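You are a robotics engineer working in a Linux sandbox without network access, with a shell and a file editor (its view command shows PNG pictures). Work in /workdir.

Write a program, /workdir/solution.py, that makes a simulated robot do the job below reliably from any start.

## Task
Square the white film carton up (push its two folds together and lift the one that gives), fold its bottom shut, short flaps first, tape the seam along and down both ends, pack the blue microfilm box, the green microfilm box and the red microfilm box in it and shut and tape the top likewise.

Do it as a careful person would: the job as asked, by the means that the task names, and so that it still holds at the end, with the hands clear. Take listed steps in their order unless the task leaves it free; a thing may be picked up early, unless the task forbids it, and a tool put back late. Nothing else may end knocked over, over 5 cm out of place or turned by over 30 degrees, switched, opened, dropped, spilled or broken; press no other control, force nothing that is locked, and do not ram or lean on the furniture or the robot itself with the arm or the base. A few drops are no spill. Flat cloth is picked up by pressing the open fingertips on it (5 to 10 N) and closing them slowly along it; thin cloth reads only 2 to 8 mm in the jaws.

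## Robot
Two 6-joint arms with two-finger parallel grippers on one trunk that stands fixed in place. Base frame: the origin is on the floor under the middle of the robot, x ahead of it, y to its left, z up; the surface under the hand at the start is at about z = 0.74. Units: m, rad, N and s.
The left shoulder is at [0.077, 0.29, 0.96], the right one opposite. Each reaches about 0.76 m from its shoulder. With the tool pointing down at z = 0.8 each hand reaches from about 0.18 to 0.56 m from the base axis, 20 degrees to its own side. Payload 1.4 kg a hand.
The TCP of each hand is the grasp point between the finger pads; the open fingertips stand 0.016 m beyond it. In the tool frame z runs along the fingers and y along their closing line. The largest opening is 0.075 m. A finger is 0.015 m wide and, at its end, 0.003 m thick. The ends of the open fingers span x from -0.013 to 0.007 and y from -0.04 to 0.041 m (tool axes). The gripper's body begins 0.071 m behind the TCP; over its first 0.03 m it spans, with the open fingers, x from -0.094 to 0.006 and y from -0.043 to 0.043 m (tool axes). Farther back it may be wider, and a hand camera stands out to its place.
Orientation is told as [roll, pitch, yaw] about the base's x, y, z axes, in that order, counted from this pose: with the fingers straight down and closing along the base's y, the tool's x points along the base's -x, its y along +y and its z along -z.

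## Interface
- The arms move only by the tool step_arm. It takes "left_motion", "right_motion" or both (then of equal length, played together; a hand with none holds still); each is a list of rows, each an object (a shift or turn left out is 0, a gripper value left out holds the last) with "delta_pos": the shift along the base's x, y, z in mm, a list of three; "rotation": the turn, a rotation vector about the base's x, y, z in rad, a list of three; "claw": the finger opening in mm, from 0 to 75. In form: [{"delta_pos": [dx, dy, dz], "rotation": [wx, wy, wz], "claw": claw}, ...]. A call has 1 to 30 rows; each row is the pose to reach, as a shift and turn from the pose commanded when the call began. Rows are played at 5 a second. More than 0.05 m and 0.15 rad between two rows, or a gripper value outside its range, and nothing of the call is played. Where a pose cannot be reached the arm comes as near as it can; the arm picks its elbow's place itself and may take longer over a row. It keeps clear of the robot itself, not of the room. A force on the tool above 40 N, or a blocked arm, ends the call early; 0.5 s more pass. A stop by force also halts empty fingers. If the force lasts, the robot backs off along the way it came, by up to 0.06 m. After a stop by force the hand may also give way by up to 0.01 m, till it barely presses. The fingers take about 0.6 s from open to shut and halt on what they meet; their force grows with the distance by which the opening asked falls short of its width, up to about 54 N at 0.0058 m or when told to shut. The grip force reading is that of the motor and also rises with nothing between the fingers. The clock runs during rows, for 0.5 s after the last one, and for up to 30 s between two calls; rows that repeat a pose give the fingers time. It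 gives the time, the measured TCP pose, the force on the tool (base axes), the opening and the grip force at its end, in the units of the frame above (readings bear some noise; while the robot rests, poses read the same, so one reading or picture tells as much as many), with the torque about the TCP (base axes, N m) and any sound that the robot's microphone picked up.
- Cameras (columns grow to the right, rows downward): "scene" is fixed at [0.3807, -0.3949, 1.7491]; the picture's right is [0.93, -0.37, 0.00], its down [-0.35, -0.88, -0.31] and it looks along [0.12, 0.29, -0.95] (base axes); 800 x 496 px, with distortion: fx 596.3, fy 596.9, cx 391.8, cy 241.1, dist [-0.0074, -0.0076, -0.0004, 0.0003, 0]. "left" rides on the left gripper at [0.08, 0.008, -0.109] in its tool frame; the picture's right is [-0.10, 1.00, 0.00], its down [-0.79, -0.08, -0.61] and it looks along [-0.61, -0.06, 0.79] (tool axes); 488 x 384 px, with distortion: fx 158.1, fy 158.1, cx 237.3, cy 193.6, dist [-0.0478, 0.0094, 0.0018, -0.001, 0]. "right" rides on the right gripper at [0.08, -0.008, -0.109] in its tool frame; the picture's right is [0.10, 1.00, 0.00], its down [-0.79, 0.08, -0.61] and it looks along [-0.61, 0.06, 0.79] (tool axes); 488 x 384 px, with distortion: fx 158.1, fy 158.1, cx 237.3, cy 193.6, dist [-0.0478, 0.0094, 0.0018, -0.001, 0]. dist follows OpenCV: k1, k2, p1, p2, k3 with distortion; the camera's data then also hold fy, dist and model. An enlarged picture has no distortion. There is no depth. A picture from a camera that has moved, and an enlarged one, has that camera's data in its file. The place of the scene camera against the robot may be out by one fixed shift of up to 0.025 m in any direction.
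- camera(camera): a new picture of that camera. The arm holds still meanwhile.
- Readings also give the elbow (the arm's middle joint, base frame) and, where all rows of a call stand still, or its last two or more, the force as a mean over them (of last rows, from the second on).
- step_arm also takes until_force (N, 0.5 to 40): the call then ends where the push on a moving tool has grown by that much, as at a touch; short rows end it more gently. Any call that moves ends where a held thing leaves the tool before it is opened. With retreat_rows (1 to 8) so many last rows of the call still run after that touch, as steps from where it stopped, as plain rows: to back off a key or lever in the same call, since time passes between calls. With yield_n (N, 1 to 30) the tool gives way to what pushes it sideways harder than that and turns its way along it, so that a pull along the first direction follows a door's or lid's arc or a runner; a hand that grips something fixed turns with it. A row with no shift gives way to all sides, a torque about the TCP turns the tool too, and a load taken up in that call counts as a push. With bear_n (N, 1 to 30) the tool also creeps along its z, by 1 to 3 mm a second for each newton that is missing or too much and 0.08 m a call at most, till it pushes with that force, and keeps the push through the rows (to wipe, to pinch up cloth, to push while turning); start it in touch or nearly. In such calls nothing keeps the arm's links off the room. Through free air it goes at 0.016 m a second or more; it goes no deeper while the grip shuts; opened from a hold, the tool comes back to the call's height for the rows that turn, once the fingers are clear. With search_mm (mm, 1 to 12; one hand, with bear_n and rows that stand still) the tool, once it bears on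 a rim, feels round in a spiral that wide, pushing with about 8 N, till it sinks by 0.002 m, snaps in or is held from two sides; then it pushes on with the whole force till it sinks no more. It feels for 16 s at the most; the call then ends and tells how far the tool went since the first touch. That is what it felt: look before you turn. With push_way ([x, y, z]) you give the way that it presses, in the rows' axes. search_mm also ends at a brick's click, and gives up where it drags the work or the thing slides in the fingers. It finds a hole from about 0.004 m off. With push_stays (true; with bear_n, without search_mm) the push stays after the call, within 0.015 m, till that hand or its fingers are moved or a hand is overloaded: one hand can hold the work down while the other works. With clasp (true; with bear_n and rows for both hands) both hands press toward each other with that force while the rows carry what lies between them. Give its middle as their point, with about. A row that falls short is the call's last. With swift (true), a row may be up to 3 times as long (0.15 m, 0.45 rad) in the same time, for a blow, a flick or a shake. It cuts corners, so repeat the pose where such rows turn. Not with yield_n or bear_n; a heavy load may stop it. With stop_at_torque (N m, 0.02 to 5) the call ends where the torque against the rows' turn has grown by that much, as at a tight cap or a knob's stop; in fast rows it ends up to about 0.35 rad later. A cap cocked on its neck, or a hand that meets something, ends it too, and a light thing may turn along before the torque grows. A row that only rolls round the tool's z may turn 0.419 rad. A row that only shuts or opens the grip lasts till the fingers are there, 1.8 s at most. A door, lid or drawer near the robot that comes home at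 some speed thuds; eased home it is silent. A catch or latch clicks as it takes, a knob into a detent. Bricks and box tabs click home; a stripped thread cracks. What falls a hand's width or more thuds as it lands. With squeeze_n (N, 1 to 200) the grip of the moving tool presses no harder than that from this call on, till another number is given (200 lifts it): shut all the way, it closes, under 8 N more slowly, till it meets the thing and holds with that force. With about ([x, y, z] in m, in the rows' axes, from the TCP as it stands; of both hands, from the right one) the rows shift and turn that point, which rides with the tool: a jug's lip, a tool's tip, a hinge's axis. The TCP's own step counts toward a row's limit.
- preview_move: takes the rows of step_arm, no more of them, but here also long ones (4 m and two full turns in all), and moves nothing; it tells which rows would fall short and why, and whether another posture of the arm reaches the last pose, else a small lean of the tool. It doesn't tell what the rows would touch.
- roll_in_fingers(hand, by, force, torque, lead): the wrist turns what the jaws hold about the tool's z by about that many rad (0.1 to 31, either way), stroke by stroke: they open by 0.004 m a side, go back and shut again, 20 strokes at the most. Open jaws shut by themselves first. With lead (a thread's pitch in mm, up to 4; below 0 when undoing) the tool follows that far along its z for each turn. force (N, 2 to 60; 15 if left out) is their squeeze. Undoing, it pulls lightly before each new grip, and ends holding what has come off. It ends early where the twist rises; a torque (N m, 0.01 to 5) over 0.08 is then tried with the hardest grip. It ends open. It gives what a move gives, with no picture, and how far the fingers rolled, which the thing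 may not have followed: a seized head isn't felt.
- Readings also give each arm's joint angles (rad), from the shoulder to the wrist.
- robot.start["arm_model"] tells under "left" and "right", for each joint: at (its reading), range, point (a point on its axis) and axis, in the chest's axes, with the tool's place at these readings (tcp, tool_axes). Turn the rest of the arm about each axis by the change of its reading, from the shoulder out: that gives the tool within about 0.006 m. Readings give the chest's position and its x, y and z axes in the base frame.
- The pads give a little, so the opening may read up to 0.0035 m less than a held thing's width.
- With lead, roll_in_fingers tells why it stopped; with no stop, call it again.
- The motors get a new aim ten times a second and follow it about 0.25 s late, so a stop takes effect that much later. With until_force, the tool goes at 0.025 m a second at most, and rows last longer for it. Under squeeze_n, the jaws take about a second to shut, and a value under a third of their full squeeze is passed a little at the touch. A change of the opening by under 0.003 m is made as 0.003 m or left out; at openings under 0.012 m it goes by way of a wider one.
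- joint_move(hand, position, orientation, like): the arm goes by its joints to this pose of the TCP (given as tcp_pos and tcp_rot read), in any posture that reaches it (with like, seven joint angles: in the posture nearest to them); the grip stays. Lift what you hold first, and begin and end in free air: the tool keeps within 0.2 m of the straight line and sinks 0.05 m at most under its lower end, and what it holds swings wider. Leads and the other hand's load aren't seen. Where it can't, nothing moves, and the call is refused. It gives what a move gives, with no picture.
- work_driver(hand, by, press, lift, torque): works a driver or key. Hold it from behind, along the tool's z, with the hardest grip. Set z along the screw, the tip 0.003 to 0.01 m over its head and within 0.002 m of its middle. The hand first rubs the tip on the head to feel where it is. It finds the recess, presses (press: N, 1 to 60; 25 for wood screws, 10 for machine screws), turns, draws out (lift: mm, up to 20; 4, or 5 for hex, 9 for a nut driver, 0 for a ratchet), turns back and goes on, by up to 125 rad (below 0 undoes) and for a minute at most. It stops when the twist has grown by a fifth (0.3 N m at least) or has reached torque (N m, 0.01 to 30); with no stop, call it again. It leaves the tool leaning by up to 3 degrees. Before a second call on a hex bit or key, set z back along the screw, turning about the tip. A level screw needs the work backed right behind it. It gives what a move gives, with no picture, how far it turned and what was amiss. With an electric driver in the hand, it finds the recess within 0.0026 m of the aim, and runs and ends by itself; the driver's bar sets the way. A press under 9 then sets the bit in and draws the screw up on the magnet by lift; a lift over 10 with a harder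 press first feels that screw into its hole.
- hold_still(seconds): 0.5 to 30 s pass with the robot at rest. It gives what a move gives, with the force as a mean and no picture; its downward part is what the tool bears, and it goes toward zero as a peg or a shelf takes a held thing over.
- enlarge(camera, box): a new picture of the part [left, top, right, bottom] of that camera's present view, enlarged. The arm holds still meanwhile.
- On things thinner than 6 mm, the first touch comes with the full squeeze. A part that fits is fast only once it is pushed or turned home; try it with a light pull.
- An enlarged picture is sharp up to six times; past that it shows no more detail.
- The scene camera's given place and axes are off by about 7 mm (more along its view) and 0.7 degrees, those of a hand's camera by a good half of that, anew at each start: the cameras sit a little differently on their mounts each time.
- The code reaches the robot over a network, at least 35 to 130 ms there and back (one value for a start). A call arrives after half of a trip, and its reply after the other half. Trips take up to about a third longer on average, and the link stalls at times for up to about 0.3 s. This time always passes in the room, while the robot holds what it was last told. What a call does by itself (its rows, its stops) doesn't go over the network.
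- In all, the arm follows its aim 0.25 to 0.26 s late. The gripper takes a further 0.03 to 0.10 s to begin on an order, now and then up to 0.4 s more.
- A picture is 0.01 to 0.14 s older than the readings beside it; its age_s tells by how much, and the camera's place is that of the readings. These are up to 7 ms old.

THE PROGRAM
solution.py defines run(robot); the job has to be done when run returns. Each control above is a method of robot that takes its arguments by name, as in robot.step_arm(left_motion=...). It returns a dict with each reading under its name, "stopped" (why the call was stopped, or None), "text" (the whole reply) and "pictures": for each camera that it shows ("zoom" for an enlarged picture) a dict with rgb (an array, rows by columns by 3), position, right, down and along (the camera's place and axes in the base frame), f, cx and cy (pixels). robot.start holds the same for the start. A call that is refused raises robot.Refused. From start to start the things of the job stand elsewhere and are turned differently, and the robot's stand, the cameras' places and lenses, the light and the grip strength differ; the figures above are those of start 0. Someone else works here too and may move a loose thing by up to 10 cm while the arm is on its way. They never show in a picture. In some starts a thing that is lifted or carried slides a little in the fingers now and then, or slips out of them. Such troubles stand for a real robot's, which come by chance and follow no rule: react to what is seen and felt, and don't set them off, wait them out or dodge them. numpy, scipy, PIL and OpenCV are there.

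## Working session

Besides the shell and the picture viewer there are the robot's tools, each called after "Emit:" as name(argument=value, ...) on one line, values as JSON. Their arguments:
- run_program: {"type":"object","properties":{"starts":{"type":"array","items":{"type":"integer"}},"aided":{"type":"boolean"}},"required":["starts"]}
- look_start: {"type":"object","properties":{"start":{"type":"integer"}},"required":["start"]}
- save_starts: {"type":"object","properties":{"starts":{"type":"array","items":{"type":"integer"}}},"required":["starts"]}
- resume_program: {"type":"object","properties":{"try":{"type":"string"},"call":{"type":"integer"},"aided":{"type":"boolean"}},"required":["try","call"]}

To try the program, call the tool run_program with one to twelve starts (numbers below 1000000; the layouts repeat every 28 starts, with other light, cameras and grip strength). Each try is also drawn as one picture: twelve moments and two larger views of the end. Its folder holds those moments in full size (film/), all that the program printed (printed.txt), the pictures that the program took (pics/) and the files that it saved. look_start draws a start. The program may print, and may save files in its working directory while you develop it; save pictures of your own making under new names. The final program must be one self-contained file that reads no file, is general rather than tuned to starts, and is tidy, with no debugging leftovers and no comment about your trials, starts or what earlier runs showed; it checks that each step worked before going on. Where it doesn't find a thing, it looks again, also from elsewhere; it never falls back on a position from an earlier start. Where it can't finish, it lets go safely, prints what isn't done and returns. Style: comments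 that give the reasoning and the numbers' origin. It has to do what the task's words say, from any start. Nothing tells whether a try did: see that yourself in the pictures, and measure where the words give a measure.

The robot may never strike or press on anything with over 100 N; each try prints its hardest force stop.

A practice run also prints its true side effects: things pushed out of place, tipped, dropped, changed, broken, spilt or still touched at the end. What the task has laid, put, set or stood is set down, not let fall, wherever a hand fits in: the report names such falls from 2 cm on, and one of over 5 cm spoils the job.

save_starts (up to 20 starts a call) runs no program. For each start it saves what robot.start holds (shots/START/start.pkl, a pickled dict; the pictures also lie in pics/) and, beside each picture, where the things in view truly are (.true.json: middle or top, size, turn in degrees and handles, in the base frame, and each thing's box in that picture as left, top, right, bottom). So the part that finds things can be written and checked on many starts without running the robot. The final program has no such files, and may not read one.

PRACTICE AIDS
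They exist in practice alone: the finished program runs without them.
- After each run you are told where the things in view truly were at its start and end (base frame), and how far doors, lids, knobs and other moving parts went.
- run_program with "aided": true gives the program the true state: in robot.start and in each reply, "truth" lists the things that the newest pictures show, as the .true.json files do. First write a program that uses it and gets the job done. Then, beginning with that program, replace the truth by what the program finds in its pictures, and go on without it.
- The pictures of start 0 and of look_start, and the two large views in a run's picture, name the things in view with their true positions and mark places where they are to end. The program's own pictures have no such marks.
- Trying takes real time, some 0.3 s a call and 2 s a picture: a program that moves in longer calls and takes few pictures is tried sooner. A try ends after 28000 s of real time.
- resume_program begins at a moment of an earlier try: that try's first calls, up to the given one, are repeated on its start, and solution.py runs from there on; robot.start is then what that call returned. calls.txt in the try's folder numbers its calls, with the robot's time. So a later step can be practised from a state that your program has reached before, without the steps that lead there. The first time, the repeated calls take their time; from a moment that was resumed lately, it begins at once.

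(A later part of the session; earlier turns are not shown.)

```bash
cd /workdir && cat p/40_eyes.py
```

```text
# ---------------------------------------------------------------- finding things

LABEL = block(pose(EZ * BOX[2]), (0.042, 0.0135, 0))
HUB = drum(ROLL + 0.024 * EZ, 0.0365, 0)
GUN_PLATE = np.array([(0.146, -0.055, -0.027), (0.07, 0.02, -0.027), (-0.04, 0.02, -0.027), (-0.04, -0.036, -0.027)])
# For either side on which the gun may lie: its pose, and the shape and colours of what shows of its head.
GUN_SIDES = [(np.eye(4), drum(ROLL, ROLL_R, 0.024), ["orange", "red"]), (UPSIDE_DOWN, GUN_PLATE, ["white"])]
LEAFLET = {"sheet": (pose([-0.02, 0, 0.1325], rot(EY, rad(30))), (0.002, 0.21, 0.153)),
           "foot": (pose([0, 0, 0.001]), (0.0965, 0.21, 0.001))}
WORK_AREA = np.array([(x, y, TABLE + 0.03) for x in np.linspace(0.25, 0.65, 5) for y in np.linspace(-0.5, 0.35, 8)])
HAND_EYE, HAND_SIGHT = (0.08, 0, -0.109), (-0.61, 0, 0.79)     # a hand's camera in the tool frame
LEAFLET_PARTS = [block(*plate) for plate in LEAFLET.values()]


def carton_parts(carton):
    return [block(*plate) for plate in carton.plates().values()]


def turned(x, y, z, count, period):
    return [flat_pose(x, y, period * k / count, z) for k in range(count)]


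def spot_box(view, colour, near=None):
    """The pose of the upright box of this colour, or None. It has a white label on its top and on each
    large face. Glare can take the colour out of the top, so the labels count most. A box is the same
    turned round, so it is told as near to `near`."""
    def labels(T):
        facing = np.sign(np.dot(view.T[:3, 3] - T[:3, 3], T[:3, 1]))
        return [app(T, LABEL), block(T @ pose([0, facing * BOX[1], 0.008]), (0.041, 0, 0.026))]

    own, white = view.colour[colour], view.colour["white"]
    body = (1.5 * own - 0.5 * view.colour["table"] - 0.3 * white).astype(np.float32)
    outline = body, placed([block(np.eye(4), BOX)])
    _, numbers, stats, _ = cv2.connectedComponentsWithStats(white.astype(np.uint8), connectivity=4)
    best, found = 0.25, None
    low = view.T[2, 3] < TABLE + 2 * BOX[2] + 0.04      # such a camera shows the box's end and hardly its top
    for patch in patches(grown(grown(own, 4), -4), 40)[:12]:
        spots = [view.on_level(patch.mean(0), TABLE + height)[:2] for height in (BOX[2], 2 * BOX[2])]
        if not (0.1 < spots[0][0] < 0.9 and -0.3 < spots[0][1] < 0.8):      # farther right lies the red gun
            continue
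        guesses = [T for spot in spots[:1 if low else 2] for T in turned(*spot, TABLE + BOX[2], 6, np.pi)]
        guesses += [] if near is None else [near]
        # A label is white amid the colour, or a small patch of white beside it; carton and floor are large.
        hull, size = view.fill(patch), view.area(block(guesses[0], BOX))
        label = white & (hull | (stats[numbers, cv2.CC_STAT_AREA] < size) & grown(hull, int(size ** 0.5 / 2)))
        on_label = np.where(label, 1.5, -1.0).astype(np.float32) - body
        T = fit_pose(view, [outline] if low else [outline, (on_label, labels)], guesses, 4)
        top, whole = view.cover([app(T, LABEL)]), view.cover([block(T, BOX)])
        if grown(whole, 3)[patch[:, 1], patch[:, 0]].mean() < 0.7:
            continue
        if low:
            quality = own[whole].mean() - 0.5
        elif top.sum() > 50:
            quality = white[top].mean() - white[grown(top, 3) & ~grown(top, 1)].mean()
            quality *= min(1.0, own[whole].mean() / 0.15)
        else:
            continue
        if quality > best:
            best, found = quality, T
    if near is None:
        return found
    if found is not None:
        return found @ flat_pose(0, 0, np.pi * (np.dot(found[:3, 0], near[:3, 0]) < 0))
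    T = fit_pose(view, [outline], [near], 4)       # where it is expected, its colour alone is proof enough
    return T if close_to(T, near, 0.02, 15) and view.share(own, block(T, BOX)) > 0.45 else None


def spot_gun(view, others, near=None):
    """The pose of the tape gun, or None. Its red handle may stick out over the table's edge. At the end of
    that shows the roll with its red hub or, if the gun is upside down, a grey plate."""
    colour, hidden, grip = view.colour, view.cover(others), block(*HANDLE)
    handle = (colour["red"].astype(np.float32) - (colour["table"] | colour["white"] & ~view.open)) * ~hidden
    spots = [view.on_level(patch, TABLE + 0.04).mean(0)[:2] for patch in patches(grown(handle > 0, -1), 60)]
    spots = [p for p in spots if 0.05 < p[0] < 0.95 and -1.0 < p[1] < 0.5][:5]
    # A gun that is looked for must show as a whole. One that is known to be near may be seen from too close.
    (best, unseen), found = (0.45, 0.0) if near is None else (0.24, 0.4), None
    for side, head, colours in GUN_SIDES:
        guesses = [T @ side @ pose(-part) for p in spots for part in (ROLL, grip.mean(0))
                   for T in turned(*p, TABLE + GUN_HALF[2], 16, 2 * np.pi)]
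        votes = view.votes(colours, hidden)
        guesses.sort(key=lambda T: -view.total(votes, [app(T, head)]) - 2 * view.total(handle, [app(T, grip)]))
        if near is not None:
            guesses = [T for T in [near] + guesses if close_to(T, near, 0.2, 45) and T[2, 2] * side[2, 2] > 0]
        if not guesses:
            continue
        terms = [(votes, placed([app(side, head)])), (2 * handle, placed([app(side, grip)]))]
        T = fit_pose(view, terms, guesses[:12], 4) @ side
        shares = view.share(votes, app(T, head), unseen), view.share(handle, app(T, grip), unseen)
        log("      side", side[2, 2], np.round(shares, 2), xy_yaw(T))  #D
        if min(shares) > best:
            best, found = min(shares), T
    return found


def spot_hub(view, T):
    """How far the red hub amid the tape lies from where it would with the gun at T, in the gun's axes.
    Glare pales both, but leaves the hub less green than the table, and the tape more."""
    votes = np.where(view.greenness < -0.08, 1, -1).astype(np.float32)
    return climb(lambda shift: view.total(votes, [app(T, HUB + shift)]), np.zeros(3), [0.008] * 3, 6)[1]


def sight_gaps(eye, points, balls):
    """By how much the line of sight from each point to the eye passes the nearest ball."""
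    way = (eye - points) / np.linalg.norm(eye - points, axis=1, keepdims=True)
    d = balls[None, :, :3] - points[:, None]
    along = np.maximum((d * way[:, None]).sum(2, keepdims=True), 0)
    return (np.linalg.norm(d - along * way[:, None], axis=2) - balls[:, 3]).min(1)


class Eyes(Hands):
    """Where the things are, and the looking that keeps this up to date."""

    def __init__(self, robot):
        super().__init__(robot)
        self.eye = np.array(robot.start["pictures"]["scene"]["position"])
        # From each camera's given pose to its true one; for a hand's camera in the tool frame.
        self.fix = {camera: np.eye(4) for camera in ("scene", *HANDS)}
        self.tint = {}
        self.front = self.left_edge = 0.38     # till measured: what the table covers in any case
        self.calibrated = False
        self.carton = self.leaflet = None
        self.maybe = []                    # other shapes that the carton may have, until the next look
        self.loose = {}                    # poses of the gun and of the boxes, by colour, while on the table

    def things(self):
        """Everything known to be on the table, as boxes."""
        things = {"%s %d" % (name, i): (T @ at, half) for name, T in self.loose.items()
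                  for i, (at, half) in enumerate(KINDS[name].blocks)}
        if self.leaflet is not None:
            things.update({"leaflet " + name: (self.leaflet @ T, half) for name, (T, half) in LEAFLET.items()})
        if self.carton is not None:
            things.update({"carton " + name: plate for name, plate in self.carton.plates().items()})
        return things

    def obstacles(self):
        fixed = {"table": (pose([0.7, 0, TABLE - 0.05]), (0.54, 1, 0.05)),
                 "stand": (pose([0, 0, TABLE - 0.05]), (0.2, 0.7, 0.05)),
                 "shoulders": (pose([0, 0, 0.8]), (0.165, 0.7, 0.045)),      # as far as the robot keeps clear of them
                 "trunk": (pose([-0.1, 0, 1.0]), (0.1, 0.1, 0.8))}
        if not self.calibrated:            # nothing is well located yet: keep above the boxes' height and near
            fixed["unknown"] = (pose([0.7, 0, TABLE]), (0.54, 1, 2 * BOX[2] + 0.005))
            fixed["beyond"] = (pose([0.85, 0, TABLE]), (0.25, 1, 0.3))
        return {**fixed, **self.things()}

    def arm_balls(self):
        return np.vstack([self.arm[h].balls(self.joints(h), self.shape(h)) for h in HANDS])

    def view(self, camera="scene"):
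        picture = self.robot.camera(camera=camera)["pictures"][camera]
        fix = self.fix[camera] if camera == "scene" else self.at(camera) @ self.fix[camera] @ inv(self.read(camera))
        view = View(picture, fix, self.bare, self.tint.get(camera))
        self.tint[camera] = view.tint
        return view

    def spot(self, name, camera, near=None):
        """The pose of a loose thing in a new picture, or None."""
        try:
            view = self.view(camera)
        except Failed:                     # it shows too little of the table to tell the colours by
            return None
        if name == "gun":
            return spot_gun(view, [block(*box) for key, box in self.things().items() if not key.startswith(name)], near)
        return spot_box(view, name, near)

    def bare(self, view):
        on_table = (view.x > self.front + 0.02) & (view.x < 0.85) & (view.y < self.left_edge - 0.02) & (view.y > -0.74)
        loads = np.vstack([moved_balls(self.at(h), self.load[h]) for h in HANDS])
        return on_table & ~view.cover([block(*box) for box in self.things().values()]) & ~view.cover_balls(loads, 0.02)

    def carton_votes(self, view):
        """Votes for card, leaving out the arms and the other things. The arms' white covers are wider than
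        the balls that stand for them, so white near an arm doesn't count."""
        others = view.cover([block(*box) for name, box in self.things().items() if not name.startswith("carton")])
        arms = self.arm_balls()
        return view.votes(["white", "orange"], grown(others, 3) | view.cover_balls(arms, 0.008), grown(others, 12)
                          | view.cover_balls(arms[arms[:, 3] >= 0.04], 0.04) | view.cover_balls(arms, 0.018))

    def step_aside(self, points=WORK_AREA):
        """Swing each free arm to where it hides the fewest of the points from the scene camera."""
        for hand in [h for h in HANDS if h not in self.pressing]:
            def hiding(q):
                return (sight_gaps(self.eye, points, self.arm[hand].balls(q, self.shape(hand))) < 0.025).mean()

            places = [pose(self.arm[hand].point[0] * [1, 1, 0], rot(EZ, SIDE[hand] * rad(heading)))
                      @ pose([0.24, 0, 1.02], rot(EY, -rad(12)) @ DOWN) for heading in (45, 70, 100)]
            shares = [hiding(self.arm[hand].ik(T)) for T in places]
            if hiding(self.joints(hand)) > min(shares) + 0.05:
                self.travel(hand, places[int(np.argmin(shares))])

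    def postures(self, hand, empty, count=8):
        """Postures as unlike each other as can be, in which the scene camera sees the fingertips against
        a plain background, and the hand's camera looks down on as much of the carton's outline as it can."""
        plain = cv2.blur((empty.colour["table"] | empty.colour["white"] & empty.open).astype(np.float32), (41, 41))
        grid = np.array([(x, y, 0) for y in (-1, 0, 1) for x in (-1, 0, 1)])
        outline = app(self.carton.place @ pose(-WIDE * EY), grid * SHEET)
        arm, room, body, dice, found = self.arm[hand], self.room(), gripper_balls(0.0), np.random.default_rng(0), []
        for _ in range(4000):
            tip = dice.uniform([0.3, -0.15, 0.88], [0.56, 0.35, 1.0]) * [1, SIDE[hand], 1]
            heading, lean, roll = rad(dice.uniform([-120, 15, -180], [120, 85, 180]))
            T = tip_pose(tip, rot(EZ, heading) @ rot(EY, -lean) @ DOWN @ rot(EZ, roll))
            u, v = np.clip(empty.px(tip), 0, np.array(empty.shape[::-1]) - 1).astype(int)
            if plain[v, u] < 0.95 or abs(np.dot(unit(tip - self.eye), T[:3, 2])) > 0.77 or arm.slack(T) < 0.1:
                continue
            balls = arm.balls(arm.ik(T), body)
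            hiding = arm.balls(arm.ik(T), body[body[:, 2] < -0.04])
            if room.gaps(balls).min() > 0.025 and sight_gaps(self.eye, tip[None], hiding)[0] > 0.025:
                rays = outline - app(T, HAND_EYE)
                rays /= np.linalg.norm(rays, axis=1, keepdims=True)
                seen = (rays @ T[:3, :3] @ HAND_SIGHT > 0.64) & (rays[:, 2] < -0.45)
                found.append((seen.sum(), arm.ik(T)))
        found = [q for _, q in sorted(found, key=lambda item: -item[0])[:max(3 * count, len(found) // 3)]]
        chosen, levers = found[:1], [2, 1.5, 1.5, 1, 1, 0.7]       # joints near the shoulder count the most
        while 0 < len(chosen) < min(count, len(found)):
            chosen.append(max(found, key=lambda q: np.linalg.norm((q - chosen) * levers, axis=1).min()))
        return [arm.fk(q) for q in sorted(chosen, key=lambda q: q[5])]

    def calibrate(self):
        """The joints' zeros are out by up to some degrees, which puts the fingertips as much as 15 mm from
        where they are read, and the scene camera is out by up to 30 mm. So these are measured first."""
        self.step_aside()
        self.read_table(self.view())
        empty = self.find_carton()
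        sightings = Sightings(self.model, empty, self.carton.place)
        for hand in HANDS:
            self.withdraw(OTHER[hand])
            for T in self.postures(hand, empty):
                with suppress(Failed):         # a posture that can't be reached or shows nothing is left out
                    self.travel(hand, T, 0.0)
                    self.wait(0.5)
                    posture = hand, self.joints(hand), self.read(hand)
                    pixel = find_tips(self.view(), empty, self.read(hand))
                    if pixel is not None:
                        sightings.tips.append((posture, pixel))
                    sightings.add_outline(self.view(hand), posture)
        self.step_aside()
        self.check_carton()
        if len(sightings.tips) < 5:
            raise Failed("the scene camera does not show the fingertips")
        solution = sightings.solve()
        dev_calibration(self, sightings, solution)  #D
        if np.median(np.linalg.norm(sightings.misfits(solution)[1], axis=1)) > 3:
            raise Failed("the cameras do not agree on where the fingertips are")
        self.fix["scene"], _, zeros, mounts = sightings.unpack(solution)
        for hand in HANDS:
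            self.fix[hand] = mounts[hand]
            self.set_zeros(hand, zeros[hand])
        self.calibrated = True

    def read_table(self, view):
        """The table's edges, the flat carton and the leaflet: the near and the far one of two pale patches."""
        self.carton = self.leaflet = None
        outline = view.on_level(view.outline, TABLE)
        self.front, self.left_edge = min(outline[:, 0].min(), 0.38), max(outline[:, 1].max(), 0.38)
        votes = self.carton_votes(view)
        pale = [view.on_level(patch, TABLE)[:, :2] for patch in patches(grown(grown(votes > 0, 2), -7), 2500)]
        pale.sort(key=lambda patch: patch[:, 0].mean())
        if not pale:
            raise Failed("the carton is not in view")
        if len(pale) > 1:
            far = np.vstack(pale[1:])
            guesses = [flat_pose(far[:, 0].min() + 0.1, np.median(far[:, 1]) + dy, 0, TABLE) for dy in (-0.08, 0, 0.08)]
            near = view.cover([np.c_[pale[0], np.full(len(pale[0]), TABLE)]])
            self.leaflet = fit_pose(view, [(votes * ~grown(near, 10), placed(LEAFLET_PARTS))], guesses)
        # Flat, the carton reaches from its lower long wall to the right, so its middle lies WIDE to that side.
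        middle, (width, height), angle = cv2.minAreaRect(pale[0].astype(np.float32))
        yaw = wrap(rad(angle + 90 * (width > height)), np.pi)
        self.carton = Carton(flat_pose(*middle, yaw, TABLE) @ pose(EY * WIDE), square=FLAT)

    def fit_carton(self, view, shapes, wide=False):
        """Of these cartons, the one that fits the picture best when shifted and turned on the table."""
        votes = self.carton_votes(view)
        fitted = []
        for carton in shapes:
            parts = carton_parts(replace(carton, place=np.eye(4)))
            guesses = [carton.place @ flat_pose(0, 0, turn) for turn in ((0, -0.3, 0.3) if wide else (0,))]
            fitted.append(replace(carton, place=fit_pose(view, [(votes, placed(parts))], guesses)))
        best = max(fitted, key=lambda carton: view.total(votes, carton_parts(carton)))
        return best, view.match(votes, carton_parts(best))

    def find_carton(self, enough=0.3):
        """Take a clear look at the carton, in which at least this share of its outline must show."""
        shapes = [self.carton, *self.maybe]
        for points in (np.vstack(carton_parts(shapes[0])), WORK_AREA):
            self.step_aside(points)
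            view = self.view()
            carton, (borne_out, gainsaid) = self.fit_carton(view, shapes, True)
            log("    carton", xy_yaw(carton.place), carton.square, carton.standing, round(borne_out, 2), round(gainsaid, 2))  #D
            if borne_out > enough and gainsaid < 0.25:
                self.carton, self.maybe = carton, []
                return view
        raise Failed("the carton is not seen as it should be")

    def check_carton(self):
        """With the hands about to touch it, make sure that nobody has moved the carton meanwhile."""
        view = self.view()
        votes, fitted = self.carton_votes(view), self.fit_carton(view, [self.carton])[0]
        gain = view.total(votes, carton_parts(fitted)) - view.total(votes, carton_parts(self.carton))
        shift, turn = apart(fitted.place, self.carton.place)
        log("    check", round(shift, 3), round(turn, 3), round(gain))  #D
        if (shift > 0.012 or turn > rad(4)) and gain > 600:      # pixels: 0.17 m of outline, 10 mm out
            self.carton = fitted
            raise Failed("the carton has moved")

    def find(self, name):
        """Look for a loose thing with the scene camera, then from above with a hand's."""
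        hand = KINDS[name].hand
        self.loose.pop(name, None)
        self.step_aside()
        T = self.spot(name, "scene")
        for *place, heading in KINDS[name].lookouts:
            if T is None:
                with suppress(Failed):         # there may be no room at this lookout
                    R = rot(EZ, rad(heading)) @ rot(EY, -rad(15)) @ axes(-EZ, -SIDE[hand] * EY)
                    self.travel(hand, pose(place, R), JAWS_OPEN)
                    T = self.spot(name, hand)
        if T is None:
            raise Failed("the %s is not to be seen" % KINDS[name].title)
        self.loose[name] = T

    def check_boxes(self, view):
        """Follow boxes that have been moved: those where the table now shows in their place."""
        for colour in COLOURS:
            if colour in self.loose:
                inside = grown(view.cover([block(self.loose[colour], BOX)]), -3)
                if (view.colour["table"] & inside).sum() > 0.3 * inside.sum():
                    self.find(colour)
```

```bash
cd /workdir && cat mk.py ed.py dry.py lg.sh sm.sh; ls; ls d
```

```text
# usage: mk.py [final] [files...]   dev build unless 'final'; RES="run step" resumes
import sys,glob,os,pickle,base64,zlib,py_compile
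a=sys.argv[1:]; os.chdir('/workdir')
src=''.join(open(f).read() for f in sorted(glob.glob('p/*.py')))
if a[:1]==['final']:
    src=''.join(l for l in src.splitlines(True) if not l.rstrip().endswith('#D'))
else:
    src+=open('d/spy.py').read()
    res={}
    for item in filter(None,os.environ.get('RES','').split(';')):
        r,k=item.split(); d=glob.glob('runs/%s*'%r)[0]
        S=[]
        try:
            f=open(d+'/steps.pkl','rb')
            while 1: S.append(pickle.load(f))
        except (EOFError,OSError): pass
        if k[0]=='t':
            f=open(d+'/calls.pkl','rb'); C=[]
            try:
                while 1: C.append(pickle.load(f))
            except EOFError: pass
            for c in C: tt=c['t']=c['reply'].get('time_s') or tt
            c=min((c for c in C if c['belief']),key=lambda c:abs(c['t']-float(k[1:])))
            s=dict(step=-1,name=c['tag'],t=c['t'],snapshot=c['belief'],start=pickle.load(open(d+'/start.pk','rb')))
        else: s=[s for s in S if s['step']==int(k)][0]
        calls=[l.split() for l in open(d+'/calls.txt')]
        n,t=max((int(c[0]),float(c[1])) for c in calls if c[0].isdigit() and float(c[1])<=s['t']+0.051 and c[3] in('step_arm','hold_still'))
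        print('resume',os.path.basename(d),'call',n,s['name'],s['t'],t); res[t]=base64.b64encode(zlib.compress(pickle.dumps(s)))
    src+='\nRESUME = %r\nOPT = %s\n'%(res,os.environ.get('OPT','{}'))
    src+=''.join(open(f).read() for f in a or ['d/run.py'])
open('solution.py','w').write(src); py_compile.compile('solution.py',doraise=True)
def sub(f,a,b):
    import glob
    f=glob.glob('/workdir/p/%s*'%f)[0] if len(f)==2 else f
    s=open(f).read(); assert a in s,(f,a); open(f,'w').write(s.replace(a,b))
def between(f,a,b,new):
    import glob
    f=glob.glob('/workdir/p/%s*'%f)[0] if len(f)==2 else f
    s=open(f).read(); i=s.index(a); j=s.index(b,i) if b else len(s); open(f,'w').write(s[:i]+new+s[j:])
# kinematic dry run with perfect perception: reach, clearance and planning for given layouts
exec(open('dev.py').read())
VERB=os.environ.get('V')
def log(*a):
    if VERB: print(*a)
class Refused(Exception): pass
class Fake:
    Refused=Refused
    def __init__(s,st):
        s.start=st; s.r={k:v for k,v in st.items() if k not in('pictures',)}; s.r.update(stopped=None,text=''); s.cmd={h:tool(st,h) for h in HANDS}; s.t=0; s.reset()
    def reset(s): s.m={h:(99,None) for h in HANDS}; s.g={}; s.aa=9
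    def dev_gun(s,*a): pass
    def camera(s,**k): pass
    def hold_still(s,seconds): s.t+=seconds; return s.r
    def step_arm(s,**k):
        j=s.job; room=j.room(); M={h:k[h+'_motion'] for h in HANDS if h+'_motion' in k}; base=dict(s.cmd); s.r=dict(s.r)
        for i in range(len(next(iter(M.values())))):
            s.t+=0.2
            for h,rows in M.items():
                w=rows[i]; T=pose(base[h][:3,3]+np.array(w['delta_pos'])/1e3,cv2.Rodrigues(np.array(w['rotation']))[0]@base[h][:3,:3])
                d,a=apart(T,s.cmd[h]); assert d<0.05 and a<0.15,(d,a)
                s.cmd[h]=T; q=A[h].ik(T,-0.5)
                if q is None: raise Failed('unreachable %s %s'%(h,T[:3,3]))
                mm=np.minimum(q-A[h].lo,A[h].hi-q); s.m[h]=min(s.m[h],(round(np.degrees(mm.min())),int(mm.argmin())+1))
                if 'claw' in w: s.r[h+'_width']=max(w['claw']/1e3,getattr(j,'_w',0) if 'squeeze_n' in k else 0)
                s.r[h+'_tcp_pos']=T[:3,3]; s.r[h+'_tcp_rot']=Rotation.from_matrix(T[:3,:3]@DOWN).as_euler('xyz'); s.r[h+'_joint angles']=np.insert(q,2,0)
                B=A[h].balls(q,gripper_balls(s.r[h+'_width'])); n=len(gripper_balls(0))
                keep=np.r_[gripper_balls(0)[:,2]<-0.06,np.ones(len(B)-n,bool)]
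                for nme,g in zip(room.names,room.gaps(B[keep])): key=h[0]+':'+nme.split()[0]; s.g[key]=min(s.g.get(key,9),g)
            Bs=[A[h].balls(np.array(s.r[h+'_joint angles'])[JOINTS],gripper_balls(0.02)) for h in HANDS]; s.aa=min(s.aa,ball_gap(*Bs))
        s.t+=0.5; s.r['heard']=''; return s.r
class Dry(Job):
    def view(s,camera='scene'): return s
    def calibrate(s): pass
    def spot(s,name,camera,near=None): return near
    def find(s,name): raise Failed('find '+name)
    def find_carton(s,enough=0):
        s.maybe=[]
        s.step_aside(np.vstack(carton_parts(s.carton))); return s
    def check_carton(s): pass
    def bear(s,hand,f): s.pressing.add(hand)
    def check_down(s,*a): pass
    def check_boxes(s,v): pass
    def survey(s): s.step_aside()
    def grip(s,name,choose): s._w=KINDS[name].width; Job.grip(s,name,choose); s._w=0
    def catch_up(s,e): pass
    def check_flaps(s,*h): pass
    def grip_flaps(s,*h): s.go(claw=dict.fromkeys(h,0.003))
    def pushing(s,hand,T,*a):
        P=Job.pushing(s,hand,T,*a); s.__dict__.setdefault('_c',[]).append((P,T)); s._c=s._c[-60:]; return P
    def at(s,hand):
        X=Job.at(s,hand)
        for P,T in s.__dict__.get('_c',[])[::-1]:
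            if np.allclose(P,X,atol=1e-6): return T
        return X
    colour={'orange':np.ones((9,9),bool)}
    def px(s,p): return np.zeros((3,2))
    def measure_gun(s,*a): return 0.0
def _feel(s,point,out,start=0.016):
    for l in (start,-0.01): s.lead(s.aim(point,out,l))
def _lay(s,points,out,total):
    if total==5: points=points[:4]
    if total==15: points=[p for p in points if p[0]<0.115]
    for p in points: s.lead(s.aim(p,out,0,ROLLER_FORCE))
    return points[-1] if total!=18 else points[5]
Taper.hub=lambda s: np.zeros(3)
Taper.feel=_feel; Taper.lay=_lay
def dev_roller(s): return ''
def dev_hub(*a): pass
def spot(view,name,near=None): return near
LAY=pickle.load(open(os.environ.get('L','layouts0.pkl'),'rb'))
def dry(n,first=0,last=99,quiet=False):
    L=LAY[n]; r=Fake(start(n)); j=Dry(r); r.job=j; j.calibrated=True; j.front,j.left_edge=float(os.environ.get('E',L['front'])),L['left']; j.leaflet=L['leaflet']; j.carton=Carton(L['carton'],square=FLAT); j.loose=dict(L['loose'])
    for k,(name,step) in enumerate(j.steps()):
        if k>last: break
        r.reset(); t=time.time(); err=''
        try: step()
        except Failed as e: err='FAILED '+str(e)
        g={k:round(v*1e3) for k,v in r.g.items() if v<0.012}
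        if k>=first and (not quiet or err or g or min(m[0] for m in r.m.values())<3): print(n,k,name[:22],'t=%.0f cpu=%.1f'%(r.t,time.time()-t),*[r.m[h] for h in HANDS],'arms %.0f'%(r.aa*1e3),g,err)
        if err: return j
    return j
if __name__=='__main__':
    for n in sys.argv[1].split(',') if sys.argv[1]!='all' else sorted(LAY): dry(int(n),*map(int,sys.argv[2:]),quiet=bool(os.environ.get('Q')))
# usage: lg.sh [run-prefix] [from-pattern]
if [ -z "$1" ]; then p=$(ls -d /workdir/runs/* | tail -1 | cut -d_ -f1); else p=/workdir/runs/$1; fi
for d in $p*; do echo "##### $(basename $d)"; if [ -n "$2" ]; then sed -n "/$2/,\$p" $d/log.txt; else cat $d/log.txt; fi | grep -v '^  File\|^    [a-z]*\.[a-z_]*(\|\^\^\|~~\|Traceback\|^    raise\|^    ok = \|^$' | cut -c1-260; done
# summary of runs: sm.sh from-number
for d in /workdir/runs/*; do n=$(basename $d | cut -d_ -f1); if [ $n -ge $1 ] && [ $n -le ${2:-999} ]; then echo "##### $(basename $d) $(grep '^==' $d/log.txt | tail -1)"; grep -B0 'TROUBLE\|STOP\|Failed\|Error\|thud\|of reach' $d/log.txt | grep -v '^    raise' | cut -c1-200 | head -${N:-12}; fi; done
__pycache__
cal.pkl
cal.py
cal2.py
cal3.py
cal4.py
cal5.py
d
dev.py
dry.py
dry2.py
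dry_a.txt
dry_b.txt
e1.py
ed.py
fl.py
lay.py
lay0.py
layouts.pkl
layouts0.pkl
lg.sh
mk.py
old
ov.py
p
p_bak086
p_bak087
p_bak088
p_bak092
p_bak095
p_bak096
p_bak098
p_bak100
p_bak104
pics
rd.py
runs
sh.py
shots
sm.sh
solution.py
src
st2.py
st3.py
start0
t1.py
t10.py
t11.py
t12.py
t13.py
t14.py
t15.py
t16.py
t17.py
t18.py
t2.py
t3.py
t4.py
t5.py
t6.py
t7.py
t9.py
tg.py
tl.py
tp.py
tr.py
v
b.py
base.py
body.py
c1.py
c2.py
cal.py
cl.py
fr.py
pre_upside.txt
pv.py
reach.py
run.py
spy.py
sq.py
tp.py
w.py
```

```bash
cd /workdir && cat dev.py d/run.py; sed -n 1,179p p/10_arm.py
```

```text
import json,pickle,glob,os,sys,time,itertools
from PIL import Image
for f in sorted(glob.glob('/workdir/p/*.py')): exec(compile(open(f).read(),f,'exec'))
if os.path.exists('/workdir/v/a.jpg'): os.remove('/workdir/v/a.jpg')
np.set_printoptions(precision=3, suppress=True, linewidth=220)
def loadpic(path):
    path=path.replace('.png','')
    p=json.load(open(path+'.json')); p['rgb']=np.array(Image.open(path+'.png').convert('RGB')); return p
def start(s): return pickle.load(open(f'/workdir/shots/{s}/start.pkl','rb'))
def last(n=0): return sorted(glob.glob('/workdir/runs/*'),key=os.path.getmtime)[-1-n]
def mont(ims,out,cols=3,w=None,labels=None):
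    ims=[np.array(Image.open(i).convert('RGB')) if isinstance(i,str) else i for i in ims]
    w=w or ims[0].shape[1]
    ims=[cv2.resize(i,(w,int(i.shape[0]*w/i.shape[1])),interpolation=cv2.INTER_AREA if w<i.shape[1] else cv2.INTER_CUBIC) for i in ims]
    h=max(i.shape[0] for i in ims); R=(len(ims)+cols-1)//cols
    W=np.zeros((R*h,cols*w,3),np.uint8)
    for k,i in enumerate(ims):
        if i.ndim==2: i=np.dstack([i]*3)
        i=i.copy()
        if labels: cv2.putText(i,str(labels[k]),(3,14),0,0.5,(255,255,0),1)
        W[k//cols*h:k//cols*h+i.shape[0],k%cols*w:k%cols*w+w]=i
    Image.fromarray(W).save('/workdir/v/'+out,quality=90)
S6=start(6); A={h:Arm(S6,h) for h in HANDS}
def calls(d):
    """all logged calls of a run folder, pictures lazily attached as ['file']"""
    f=open(d+'/calls.pkl','rb'); L=[]
    try:
        while 1: L.append(pickle.load(f))
    except Exception: pass
    F=sorted([p for p in glob.glob(d+'/pics/*.png') if int(os.path.basename(p).split('_')[0])],key=lambda p:int(os.path.basename(p).split('_')[0]))
    C=[c for c in L if c['name'] in ('camera','enlarge')]
    for c,p in (zip(C,F) if L[0]['t']<1 else zip(C[::-1],F[::-1])): c['file']=p
    T={}; R={}
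    for c in L:
        c['dir']=d; R={**R,**c['reply']}; c['reply']={**R,'truth':c['reply'].get('truth',[])}
        T=dict(T); T.update({t['name'].replace('white film ',''):t for t in c['reply'].get('truth',[])}); c['truth']=T
    return L
def tool(r,h): return pose(r[h+'_tcp_pos'],Rotation.from_euler('xyz',r[h+'_tcp_rot']).as_matrix()@DOWN)
def undist(p): return cv2.undistort(p['rgb'],np.array([[p['f'],0,p['cx']],[0,p.get('fy',p['f']),p['cy']],[0,0,1]]),np.array(p.get('dist',np.zeros(5)),float))
def draw(im,v,parts,col=(255,255,0),k=1):
    for q in parts: cv2.polylines(im,[cv2.convexHull(np.int32(16*((np.clip(v.px(q),-2000,2000)+0.5)*k-0.5)))],True,col,1,cv2.LINE_AA,4)
    return im
PAL={'table':(60,110,160),'white':(255,255,255),'blue':(0,0,255),'green':(0,255,0),'red':(255,0,0),'orange':(255,160,0)}
def classes(v):
    im=np.zeros(v.shape+(3,),np.uint8)
    for n,c in PAL.items(): im[v.colour[n]]=c
    im[~v.open]//=2
    return im
def log(*a): print(*a)
def job_at(c,s=6):
    class R: pass
    r=R(); r.start=pickle.load(open(c['dir']+'/start.pk','rb')); b=Job(r); b.reply=c['reply']
    for k,v in pickle.loads(c['belief']).items(): setattr(b,k,Carton(**v[1]) if isinstance(v,tuple) and len(v)==2 and isinstance(v[0],str) and v[0]=='Carton' else v)
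    if hasattr(b,'zeros'):
        for h in HANDS: b.arm[h].at=b.model[h].at-b.zeros[h]
    return b
def rundir(r): return sorted(glob.glob('/workdir/runs/%s*'%r))[0]
def pics(r,tag=''): return [c for c in calls(rundir(r)) if 'file' in c and tag in c['tag']]
def view_at(c):
    b=job_at(c); p=loadpic(c['file']); cam=c['file'].split('_')[-1][:-4]
    if not isinstance(b.fix,dict): return b,p,View(p,b.fix if cam=='scene' else np.eye(4),b.bare)
    return b,p,View(p,b.fix[cam] if cam=='scene' else b.at(cam)@b.fix[cam]@inv(b.read(cam)),b.bare,b.tint.get(cam))
def overlay(c):
    b,p,v=view_at(c); im=undist(p)
    if b.carton is not None: draw(im,v,carton_parts(b.carton),(255,0,0))
    return im
def true_roller(c):
    b=job_at(c); T=c['truth']; t=T['red tape gun']; I=T['carton inside']; top=b.carton.top()
    C=flat_pose(*I['top'][:2],wrap(rad(I['yaw']+90),np.pi),top[2,3])
    G=b.at('right')@inv(TAPING_GRIP)
    x=unit(app(inv(G),t['centre'])-app(inv(G),t['handles'][0])); R=cv2.Rodrigues(np.cross(unit([0.0905,0.017,0]),x))[0]
    return dict(true=1e3*app(inv(C),t['centre']+G[:3,:3]@R@ROLLER),read=1e3*app(inv(top)@G,ROLLER),centre=1e3*app(inv(G),t['centre']),handle=1e3*app(inv(G),t['handles'][0]),carton=1e3*(inv(top)@C)[:2,3],yaw=np.degrees(yaw_of(inv(top)@C)))
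def truth_line(robot):
    T = robot.truth; o = ''
    if 'carton' in T:
        t = T['carton']; o += 'C %s yaw %s tilt %s' % (t['centre'], t['yaw'], t['tilt'])
        o += ''.join(' %s=%.0f' % (n.split()[1][:2] + n.split()[2][0], t['now']) for n, t in sorted(T.items()) if 'now' in t and abs(t['now']) > 2.5 and n not in ('carton back wall', 'carton right wall'))
    for n, t in T.items():
        if 'box' in n or 'gun' in n: o += ' | %s %s %.0f%s' % (n[0] if 'box' in n else 'G', t['centre'], t['yaw'], ' TILT %s' % t['tilt'] if t['tilt'] else '')
    return o
def run(robot):
    first = 0
    resumed = robot.start['time_s'] > 1
    if resumed:
        rec = pickle.loads(zlib.decompress(base64.b64decode(RESUME[min(RESUME, key=lambda t: abs(t - robot.start['time_s']))]))); first = rec['step']
        robot.start = {**rec['start'], **robot.start, 'pictures': rec['start']['pictures']}
    robot = Spy(robot); job = Job(robot); robot.job = job
    start = {k: v for k, v in robot.start.items() if k not in ('pictures', 'text', 'truth')}
    start['pictures'] = {'scene': {'position': robot.start['pictures']['scene']['position']}}
    if resumed: restore(job, rec['snapshot'])
    first = OPT.get('first', first)
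    exec(OPT.get('pre', ''))
    f = open('steps.pkl', 'wb')
    for k, (name, step) in enumerate(job.steps()):
        if k < first or k > OPT.get('until', 99): continue
        pickle.dump(dict(step=k, name=name, t=robot.t, snapshot=job.snapshot(), start=start), f); f.flush()
        robot.tag = name; log('== %d %s t=%.0f cpu=%.0f' % (k, name, robot.t, _time.process_time()))
        try:
            ok = job.attempt(name, step) if OPT.get('retry') else (step(), True)[1]
        except Exception:
            log(traceback.format_exc()); ok = False; builtins.print('FAIL', k, name, traceback.format_exc().splitlines()[-1])
        log('   ', truth_line(robot))
        if not ok:
            for c in ('scene', 'left', 'right'): robot.camera(camera=c)
            break
    else:
        k = OPT.get('until', 98) + 1
        pickle.dump(dict(step=k, name='next', t=robot.t, snapshot=job.snapshot(), start=start), f); f.flush()
        builtins.print('ok t=%.0f' % robot.t)
# ---------------------------------------------------------------- the arms

JOINTS = [0, 1, 3, 4, 5, 6]                # of the seven readings the third is a fixed dummy
STIFFNESS = np.array([300, 350, 350, 17, 13.5, 11.5])     # N m / rad: joint torque over lag, as read


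class Arm:
    """Kinematics from robot.start: a yaw joint, three parallel pitch joints, a wrist yaw and a roll."""

    def __init__(self, start, hand):
        model = start["arm_model"][hand]
        chest = pose(start["chest position"], np.array(start["chest axes"]).T)
        self.at = np.array(model["at"])[JOINTS]
        self.axis = np.array([unit(chest[:3, :3] @ model["axis"][i]) for i in JOINTS])
        self.point = app(chest, np.array(model["point"])[JOINTS])
        self.lo, self.hi = np.array(model["range"])[JOINTS].T
        tool = np.array(model["tool_axes"])
        self.tool = chest @ pose(model["tcp"], axes(tool[2], tool[0]))
        # The last two axes meet in the wrist point, which is fixed in the tool and lies in the arm's plane.
        self.point[4] += self.axis[4] * np.dot(self.point[5] - self.point[4], self.axis[4])
        self.wrist = app(inv(self.tool), self.point[4])
        self.heading = math.atan2(*(self.point[3] - self.point[0])[1::-1])
        plane = (self.point - self.point[0]) @ rot(EZ, self.heading)
        self.shoulder = plane[1, [0, 2]]
        links = np.diff(plane[1:5, [0, 2]], axis=0)
        self.length, self.slope = np.hypot(*links.T), np.arctan2(links[:, 1], links[:, 0])
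        self.sense = -np.sign(self.axis[1:4] @ rot(EZ, self.heading)[:, 1])

    def chain(self, q):
        """The tool's pose, and the joints' places and axes."""
        T, points, directions = np.eye(4), [], []
        for axis, point, turn in zip(self.axis, self.point, q - self.at):
            points.append(T[:3, :3] @ point + T[:3, 3])
            directions.append(T[:3, :3] @ axis)
            R = cv2.Rodrigues(axis * turn)[0]
            T = T @ pose(point - R @ point, R)
        return T @ self.tool, np.array(points), np.array(directions)

    def fk(self, q):
        return self.chain(q)[0]

    def ik(self, T, margin=0.02):
        """The joint angles for a tool pose, or None if any comes nearer to its stop than margin."""
        wrist = app(T, self.wrist) - self.point[0]
        heading = math.atan2(wrist[1], wrist[0])
        along = T[:3, 2] @ rot(EZ, heading)
        pitch = math.atan2(along[2], along[0])
        r = math.hypot(wrist[0], wrist[1]) - self.shoulder[0] - self.length[2] * math.cos(pitch)
        h = wrist[2] - self.shoulder[1] - self.length[2] * math.sin(pitch)
        a, b = self.length[:2]
        cosine = (r * r + h * h - a * a - b * b) / (2 * a * b)
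        if abs(cosine) > 0.985:            # a straight elbow has no stiffness along the arm to plan on
            return None
        bend = math.acos(cosine)
        upper = math.atan2(h, r) + math.atan2(b * math.sin(bend), a + b * cosine)
        change = wrap(np.array([upper, upper - bend, pitch]) - self.slope)
        q = self.at.copy()
        q[0] += wrap(heading - self.heading) * np.sign(self.axis[0, 2])
        q[1:4] += self.sense * wrap(np.diff(change, prepend=0.0))
        if np.any(q[:4] < self.lo[:4] + margin) or np.any(q[:4] > self.hi[:4] - margin):
            return None
        # What is left of the orientation is a turn about the fifth axis and then one about the sixth.
        rest = self.tool[:3, :3] @ self.fk(q)[:3, :3].T @ T[:3, :3] @ self.tool[:3, :3].T
        five, six = self.axis[4:]
        turn = math.atan2(np.dot(np.cross(six, rest @ six), five), np.dot(six, rest @ six))
        rest = rot(five, -turn) @ rest
        q[4] += turn
        q[5] = wrap(q[5] + math.atan2(np.dot(np.cross(five, rest @ five), six), np.dot(five, rest @ five)))
        return q if np.all(q > self.lo + margin) and np.all(q < self.hi - margin) else None

    def slack(self, T):
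        """How far the joint nearest to its stop is from it at this pose."""
        q = self.ik(T, 0.0)
        return -1.0 if q is None else np.minimum(q - self.lo, self.hi - q).min()

    def against(self, T, loads):
        """The pose to ask for so that the tool comes to rest at T under these loads, each a point of the
        tool and the force on it. The joints give like springs, so this also sets the force of a push."""
        q = self.ik(T, -1.0)
        if q is None:
            raise Failed("a pose is out of reach")
        _, points, directions = self.chain(q)
        torque = sum((np.cross(app(T, at) - points, force) * directions).sum(1) for at, force in loads)
        return self.fk(q - torque / STIFFNESS)

    def balls(self, q, on_tool):
        """The arm and what rides on its tool, as rows of x, y, z, radius. The forearm does not start at
        the elbow's axis but from a housing 0.06 m out from it; the fifth joint's motor stands out, too."""
        T, joint, directions = self.chain(q)
        line = joint[3] - joint[2]
        corner = joint[2] + 0.057 * line - 0.23 * self.sense[1] * np.cross(line, directions[2])
        motor = unit(np.cross(directions[3], joint[4] - joint[3])) * self.sense[2]
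        links = [np.c_[np.linspace(a, b, n), np.full(n, radius)] for a, b, n, radius in (
            (joint[4], joint[4] + 0.07 * motor, 3, 0.033), (joint[3], joint[4], 3, 0.04),
            (corner, joint[3], 8, 0.04), (joint[1], joint[2], 7, 0.045))]
        return np.vstack([moved_balls(T, on_tool)] + links)


def gripper_balls(opening):
    """The gripper in its own frame, as the hand and scene cameras show it: wedge-shaped fingers, flat on
    the +x side and slanted on the other, then the rail, the motor, the wrist and the camera on its stalk."""
    balls = []
    for z in (0.016, 0.006, -0.005, -0.018, -0.032, -0.046, -0.06):
        slant = np.interp(-z, [-0.016, 0.03, 0.06], [-0.006, -0.045, -0.095])
        thick = np.interp(-z, [-0.016, 0.009, 0.065], [0.003, 0.007, 0.026])
        for x in np.linspace(slant, 0.007, int((0.007 - slant) / 0.022) + 2):
            balls += [(x, s * (opening / 2 + t), z, 0.0) for s in (-1, 1) for t in (0.0, thick)]
    balls += [(x, y, -0.081, 0.012) for x in np.linspace(-0.085, -0.005, 5) for y in np.linspace(-0.033, 0.033, 4)]
    balls += [(-0.044, 0, z, 0.032) for z in (-0.11, -0.135, -0.167)]
    balls += [(x, 0, -0.122, 0.01) for x in (0.0, 0.02, 0.04, 0.06)] + [(0.087, 0, -0.12, 0.02)]
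    return np.array(balls)


class Room:
    """Obstacles as boxes, each a pose and its half sizes."""

    def __init__(self, boxes):
        self.names = list(boxes)
        self.R = np.array([T[:3, :3] for T, _ in boxes.values()])
        self.middle = np.array([T[:3, 3] for T, _ in boxes.values()])
        self.half = np.array([half for _, half in boxes.values()], float)

    def gaps(self, balls):
        """How far each box is from the nearest ball."""
        d = np.abs((balls[None, :, :3] - self.middle[:, None]) @ self.R) - self.half[:, None]
        return (np.linalg.norm(np.maximum(d, 0), axis=2) + np.minimum(d.max(2), 0) - balls[:, 3]).min(1)


def moved_balls(T, balls):
    return np.c_[app(T, balls[:, :3]), balls[:, 3]]


def thinned(balls):
    """All the true balls, but only every third of the mere points that outline the fingers."""
    return np.vstack([balls[balls[:, 3] > 0], balls[balls[:, 3] == 0][::3]])


def ball_gap(a, b):
    return (np.linalg.norm(a[:, None, :3] - b[None, :, :3], axis=2) - a[:, 3:] - b[:, 3]).min()


def find_way(start, goal, free, lo, hi):
    """Joint angles leading from start to goal through free postures: straight if that is free, else by
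    two trees grown toward each other (RRT-connect), and then with its corners cut."""
    def clear(a, b):
        n = int(np.abs(b - a).max() / 0.04) + 1
        order = sorted(range(1, n + 1), key=lambda i: -(i & -i))      # coarse to fine, to fail early
        return all(free(a + (b - a) * i / n) for i in order)

    def grow(tree, target):
        i = int(np.argmin(np.linalg.norm(np.array([path[-1] for path in tree]) - target, axis=1)))
        step = target - tree[i][-1]
        q = tree[i][-1] + step * min(1.0, 0.35 / max(np.abs(step).max(), 1e-9))
        if not clear(tree[i][-1], q):
            return None
        tree.append(tree[i] + [q])
        return q

    if clear(start, goal):
        return [start, goal]
    dice = np.random.default_rng(0)
    trees = [[start]], [[goal]]
    for k in range(1500):
        one, other = trees[k % 2], trees[1 - k % 2]
        around = start + (goal - start) * dice.random()
        q = grow(one, np.clip(around + dice.normal(0, 0.4 + k / 600, 6), lo, hi))
        met = q
        while met is not None:
            met = grow(other, q)
            if met is not None and np.allclose(met, q):
                way = trees[0][-1] + trees[1][-1][-2::-1]
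                for _ in range(40):
                    i, j = sorted(dice.integers(0, len(way), 2))
                    if j > i + 1 and clear(way[i], way[j]):
                        way = way[:i + 1] + way[j:]
                return way
    return None
```

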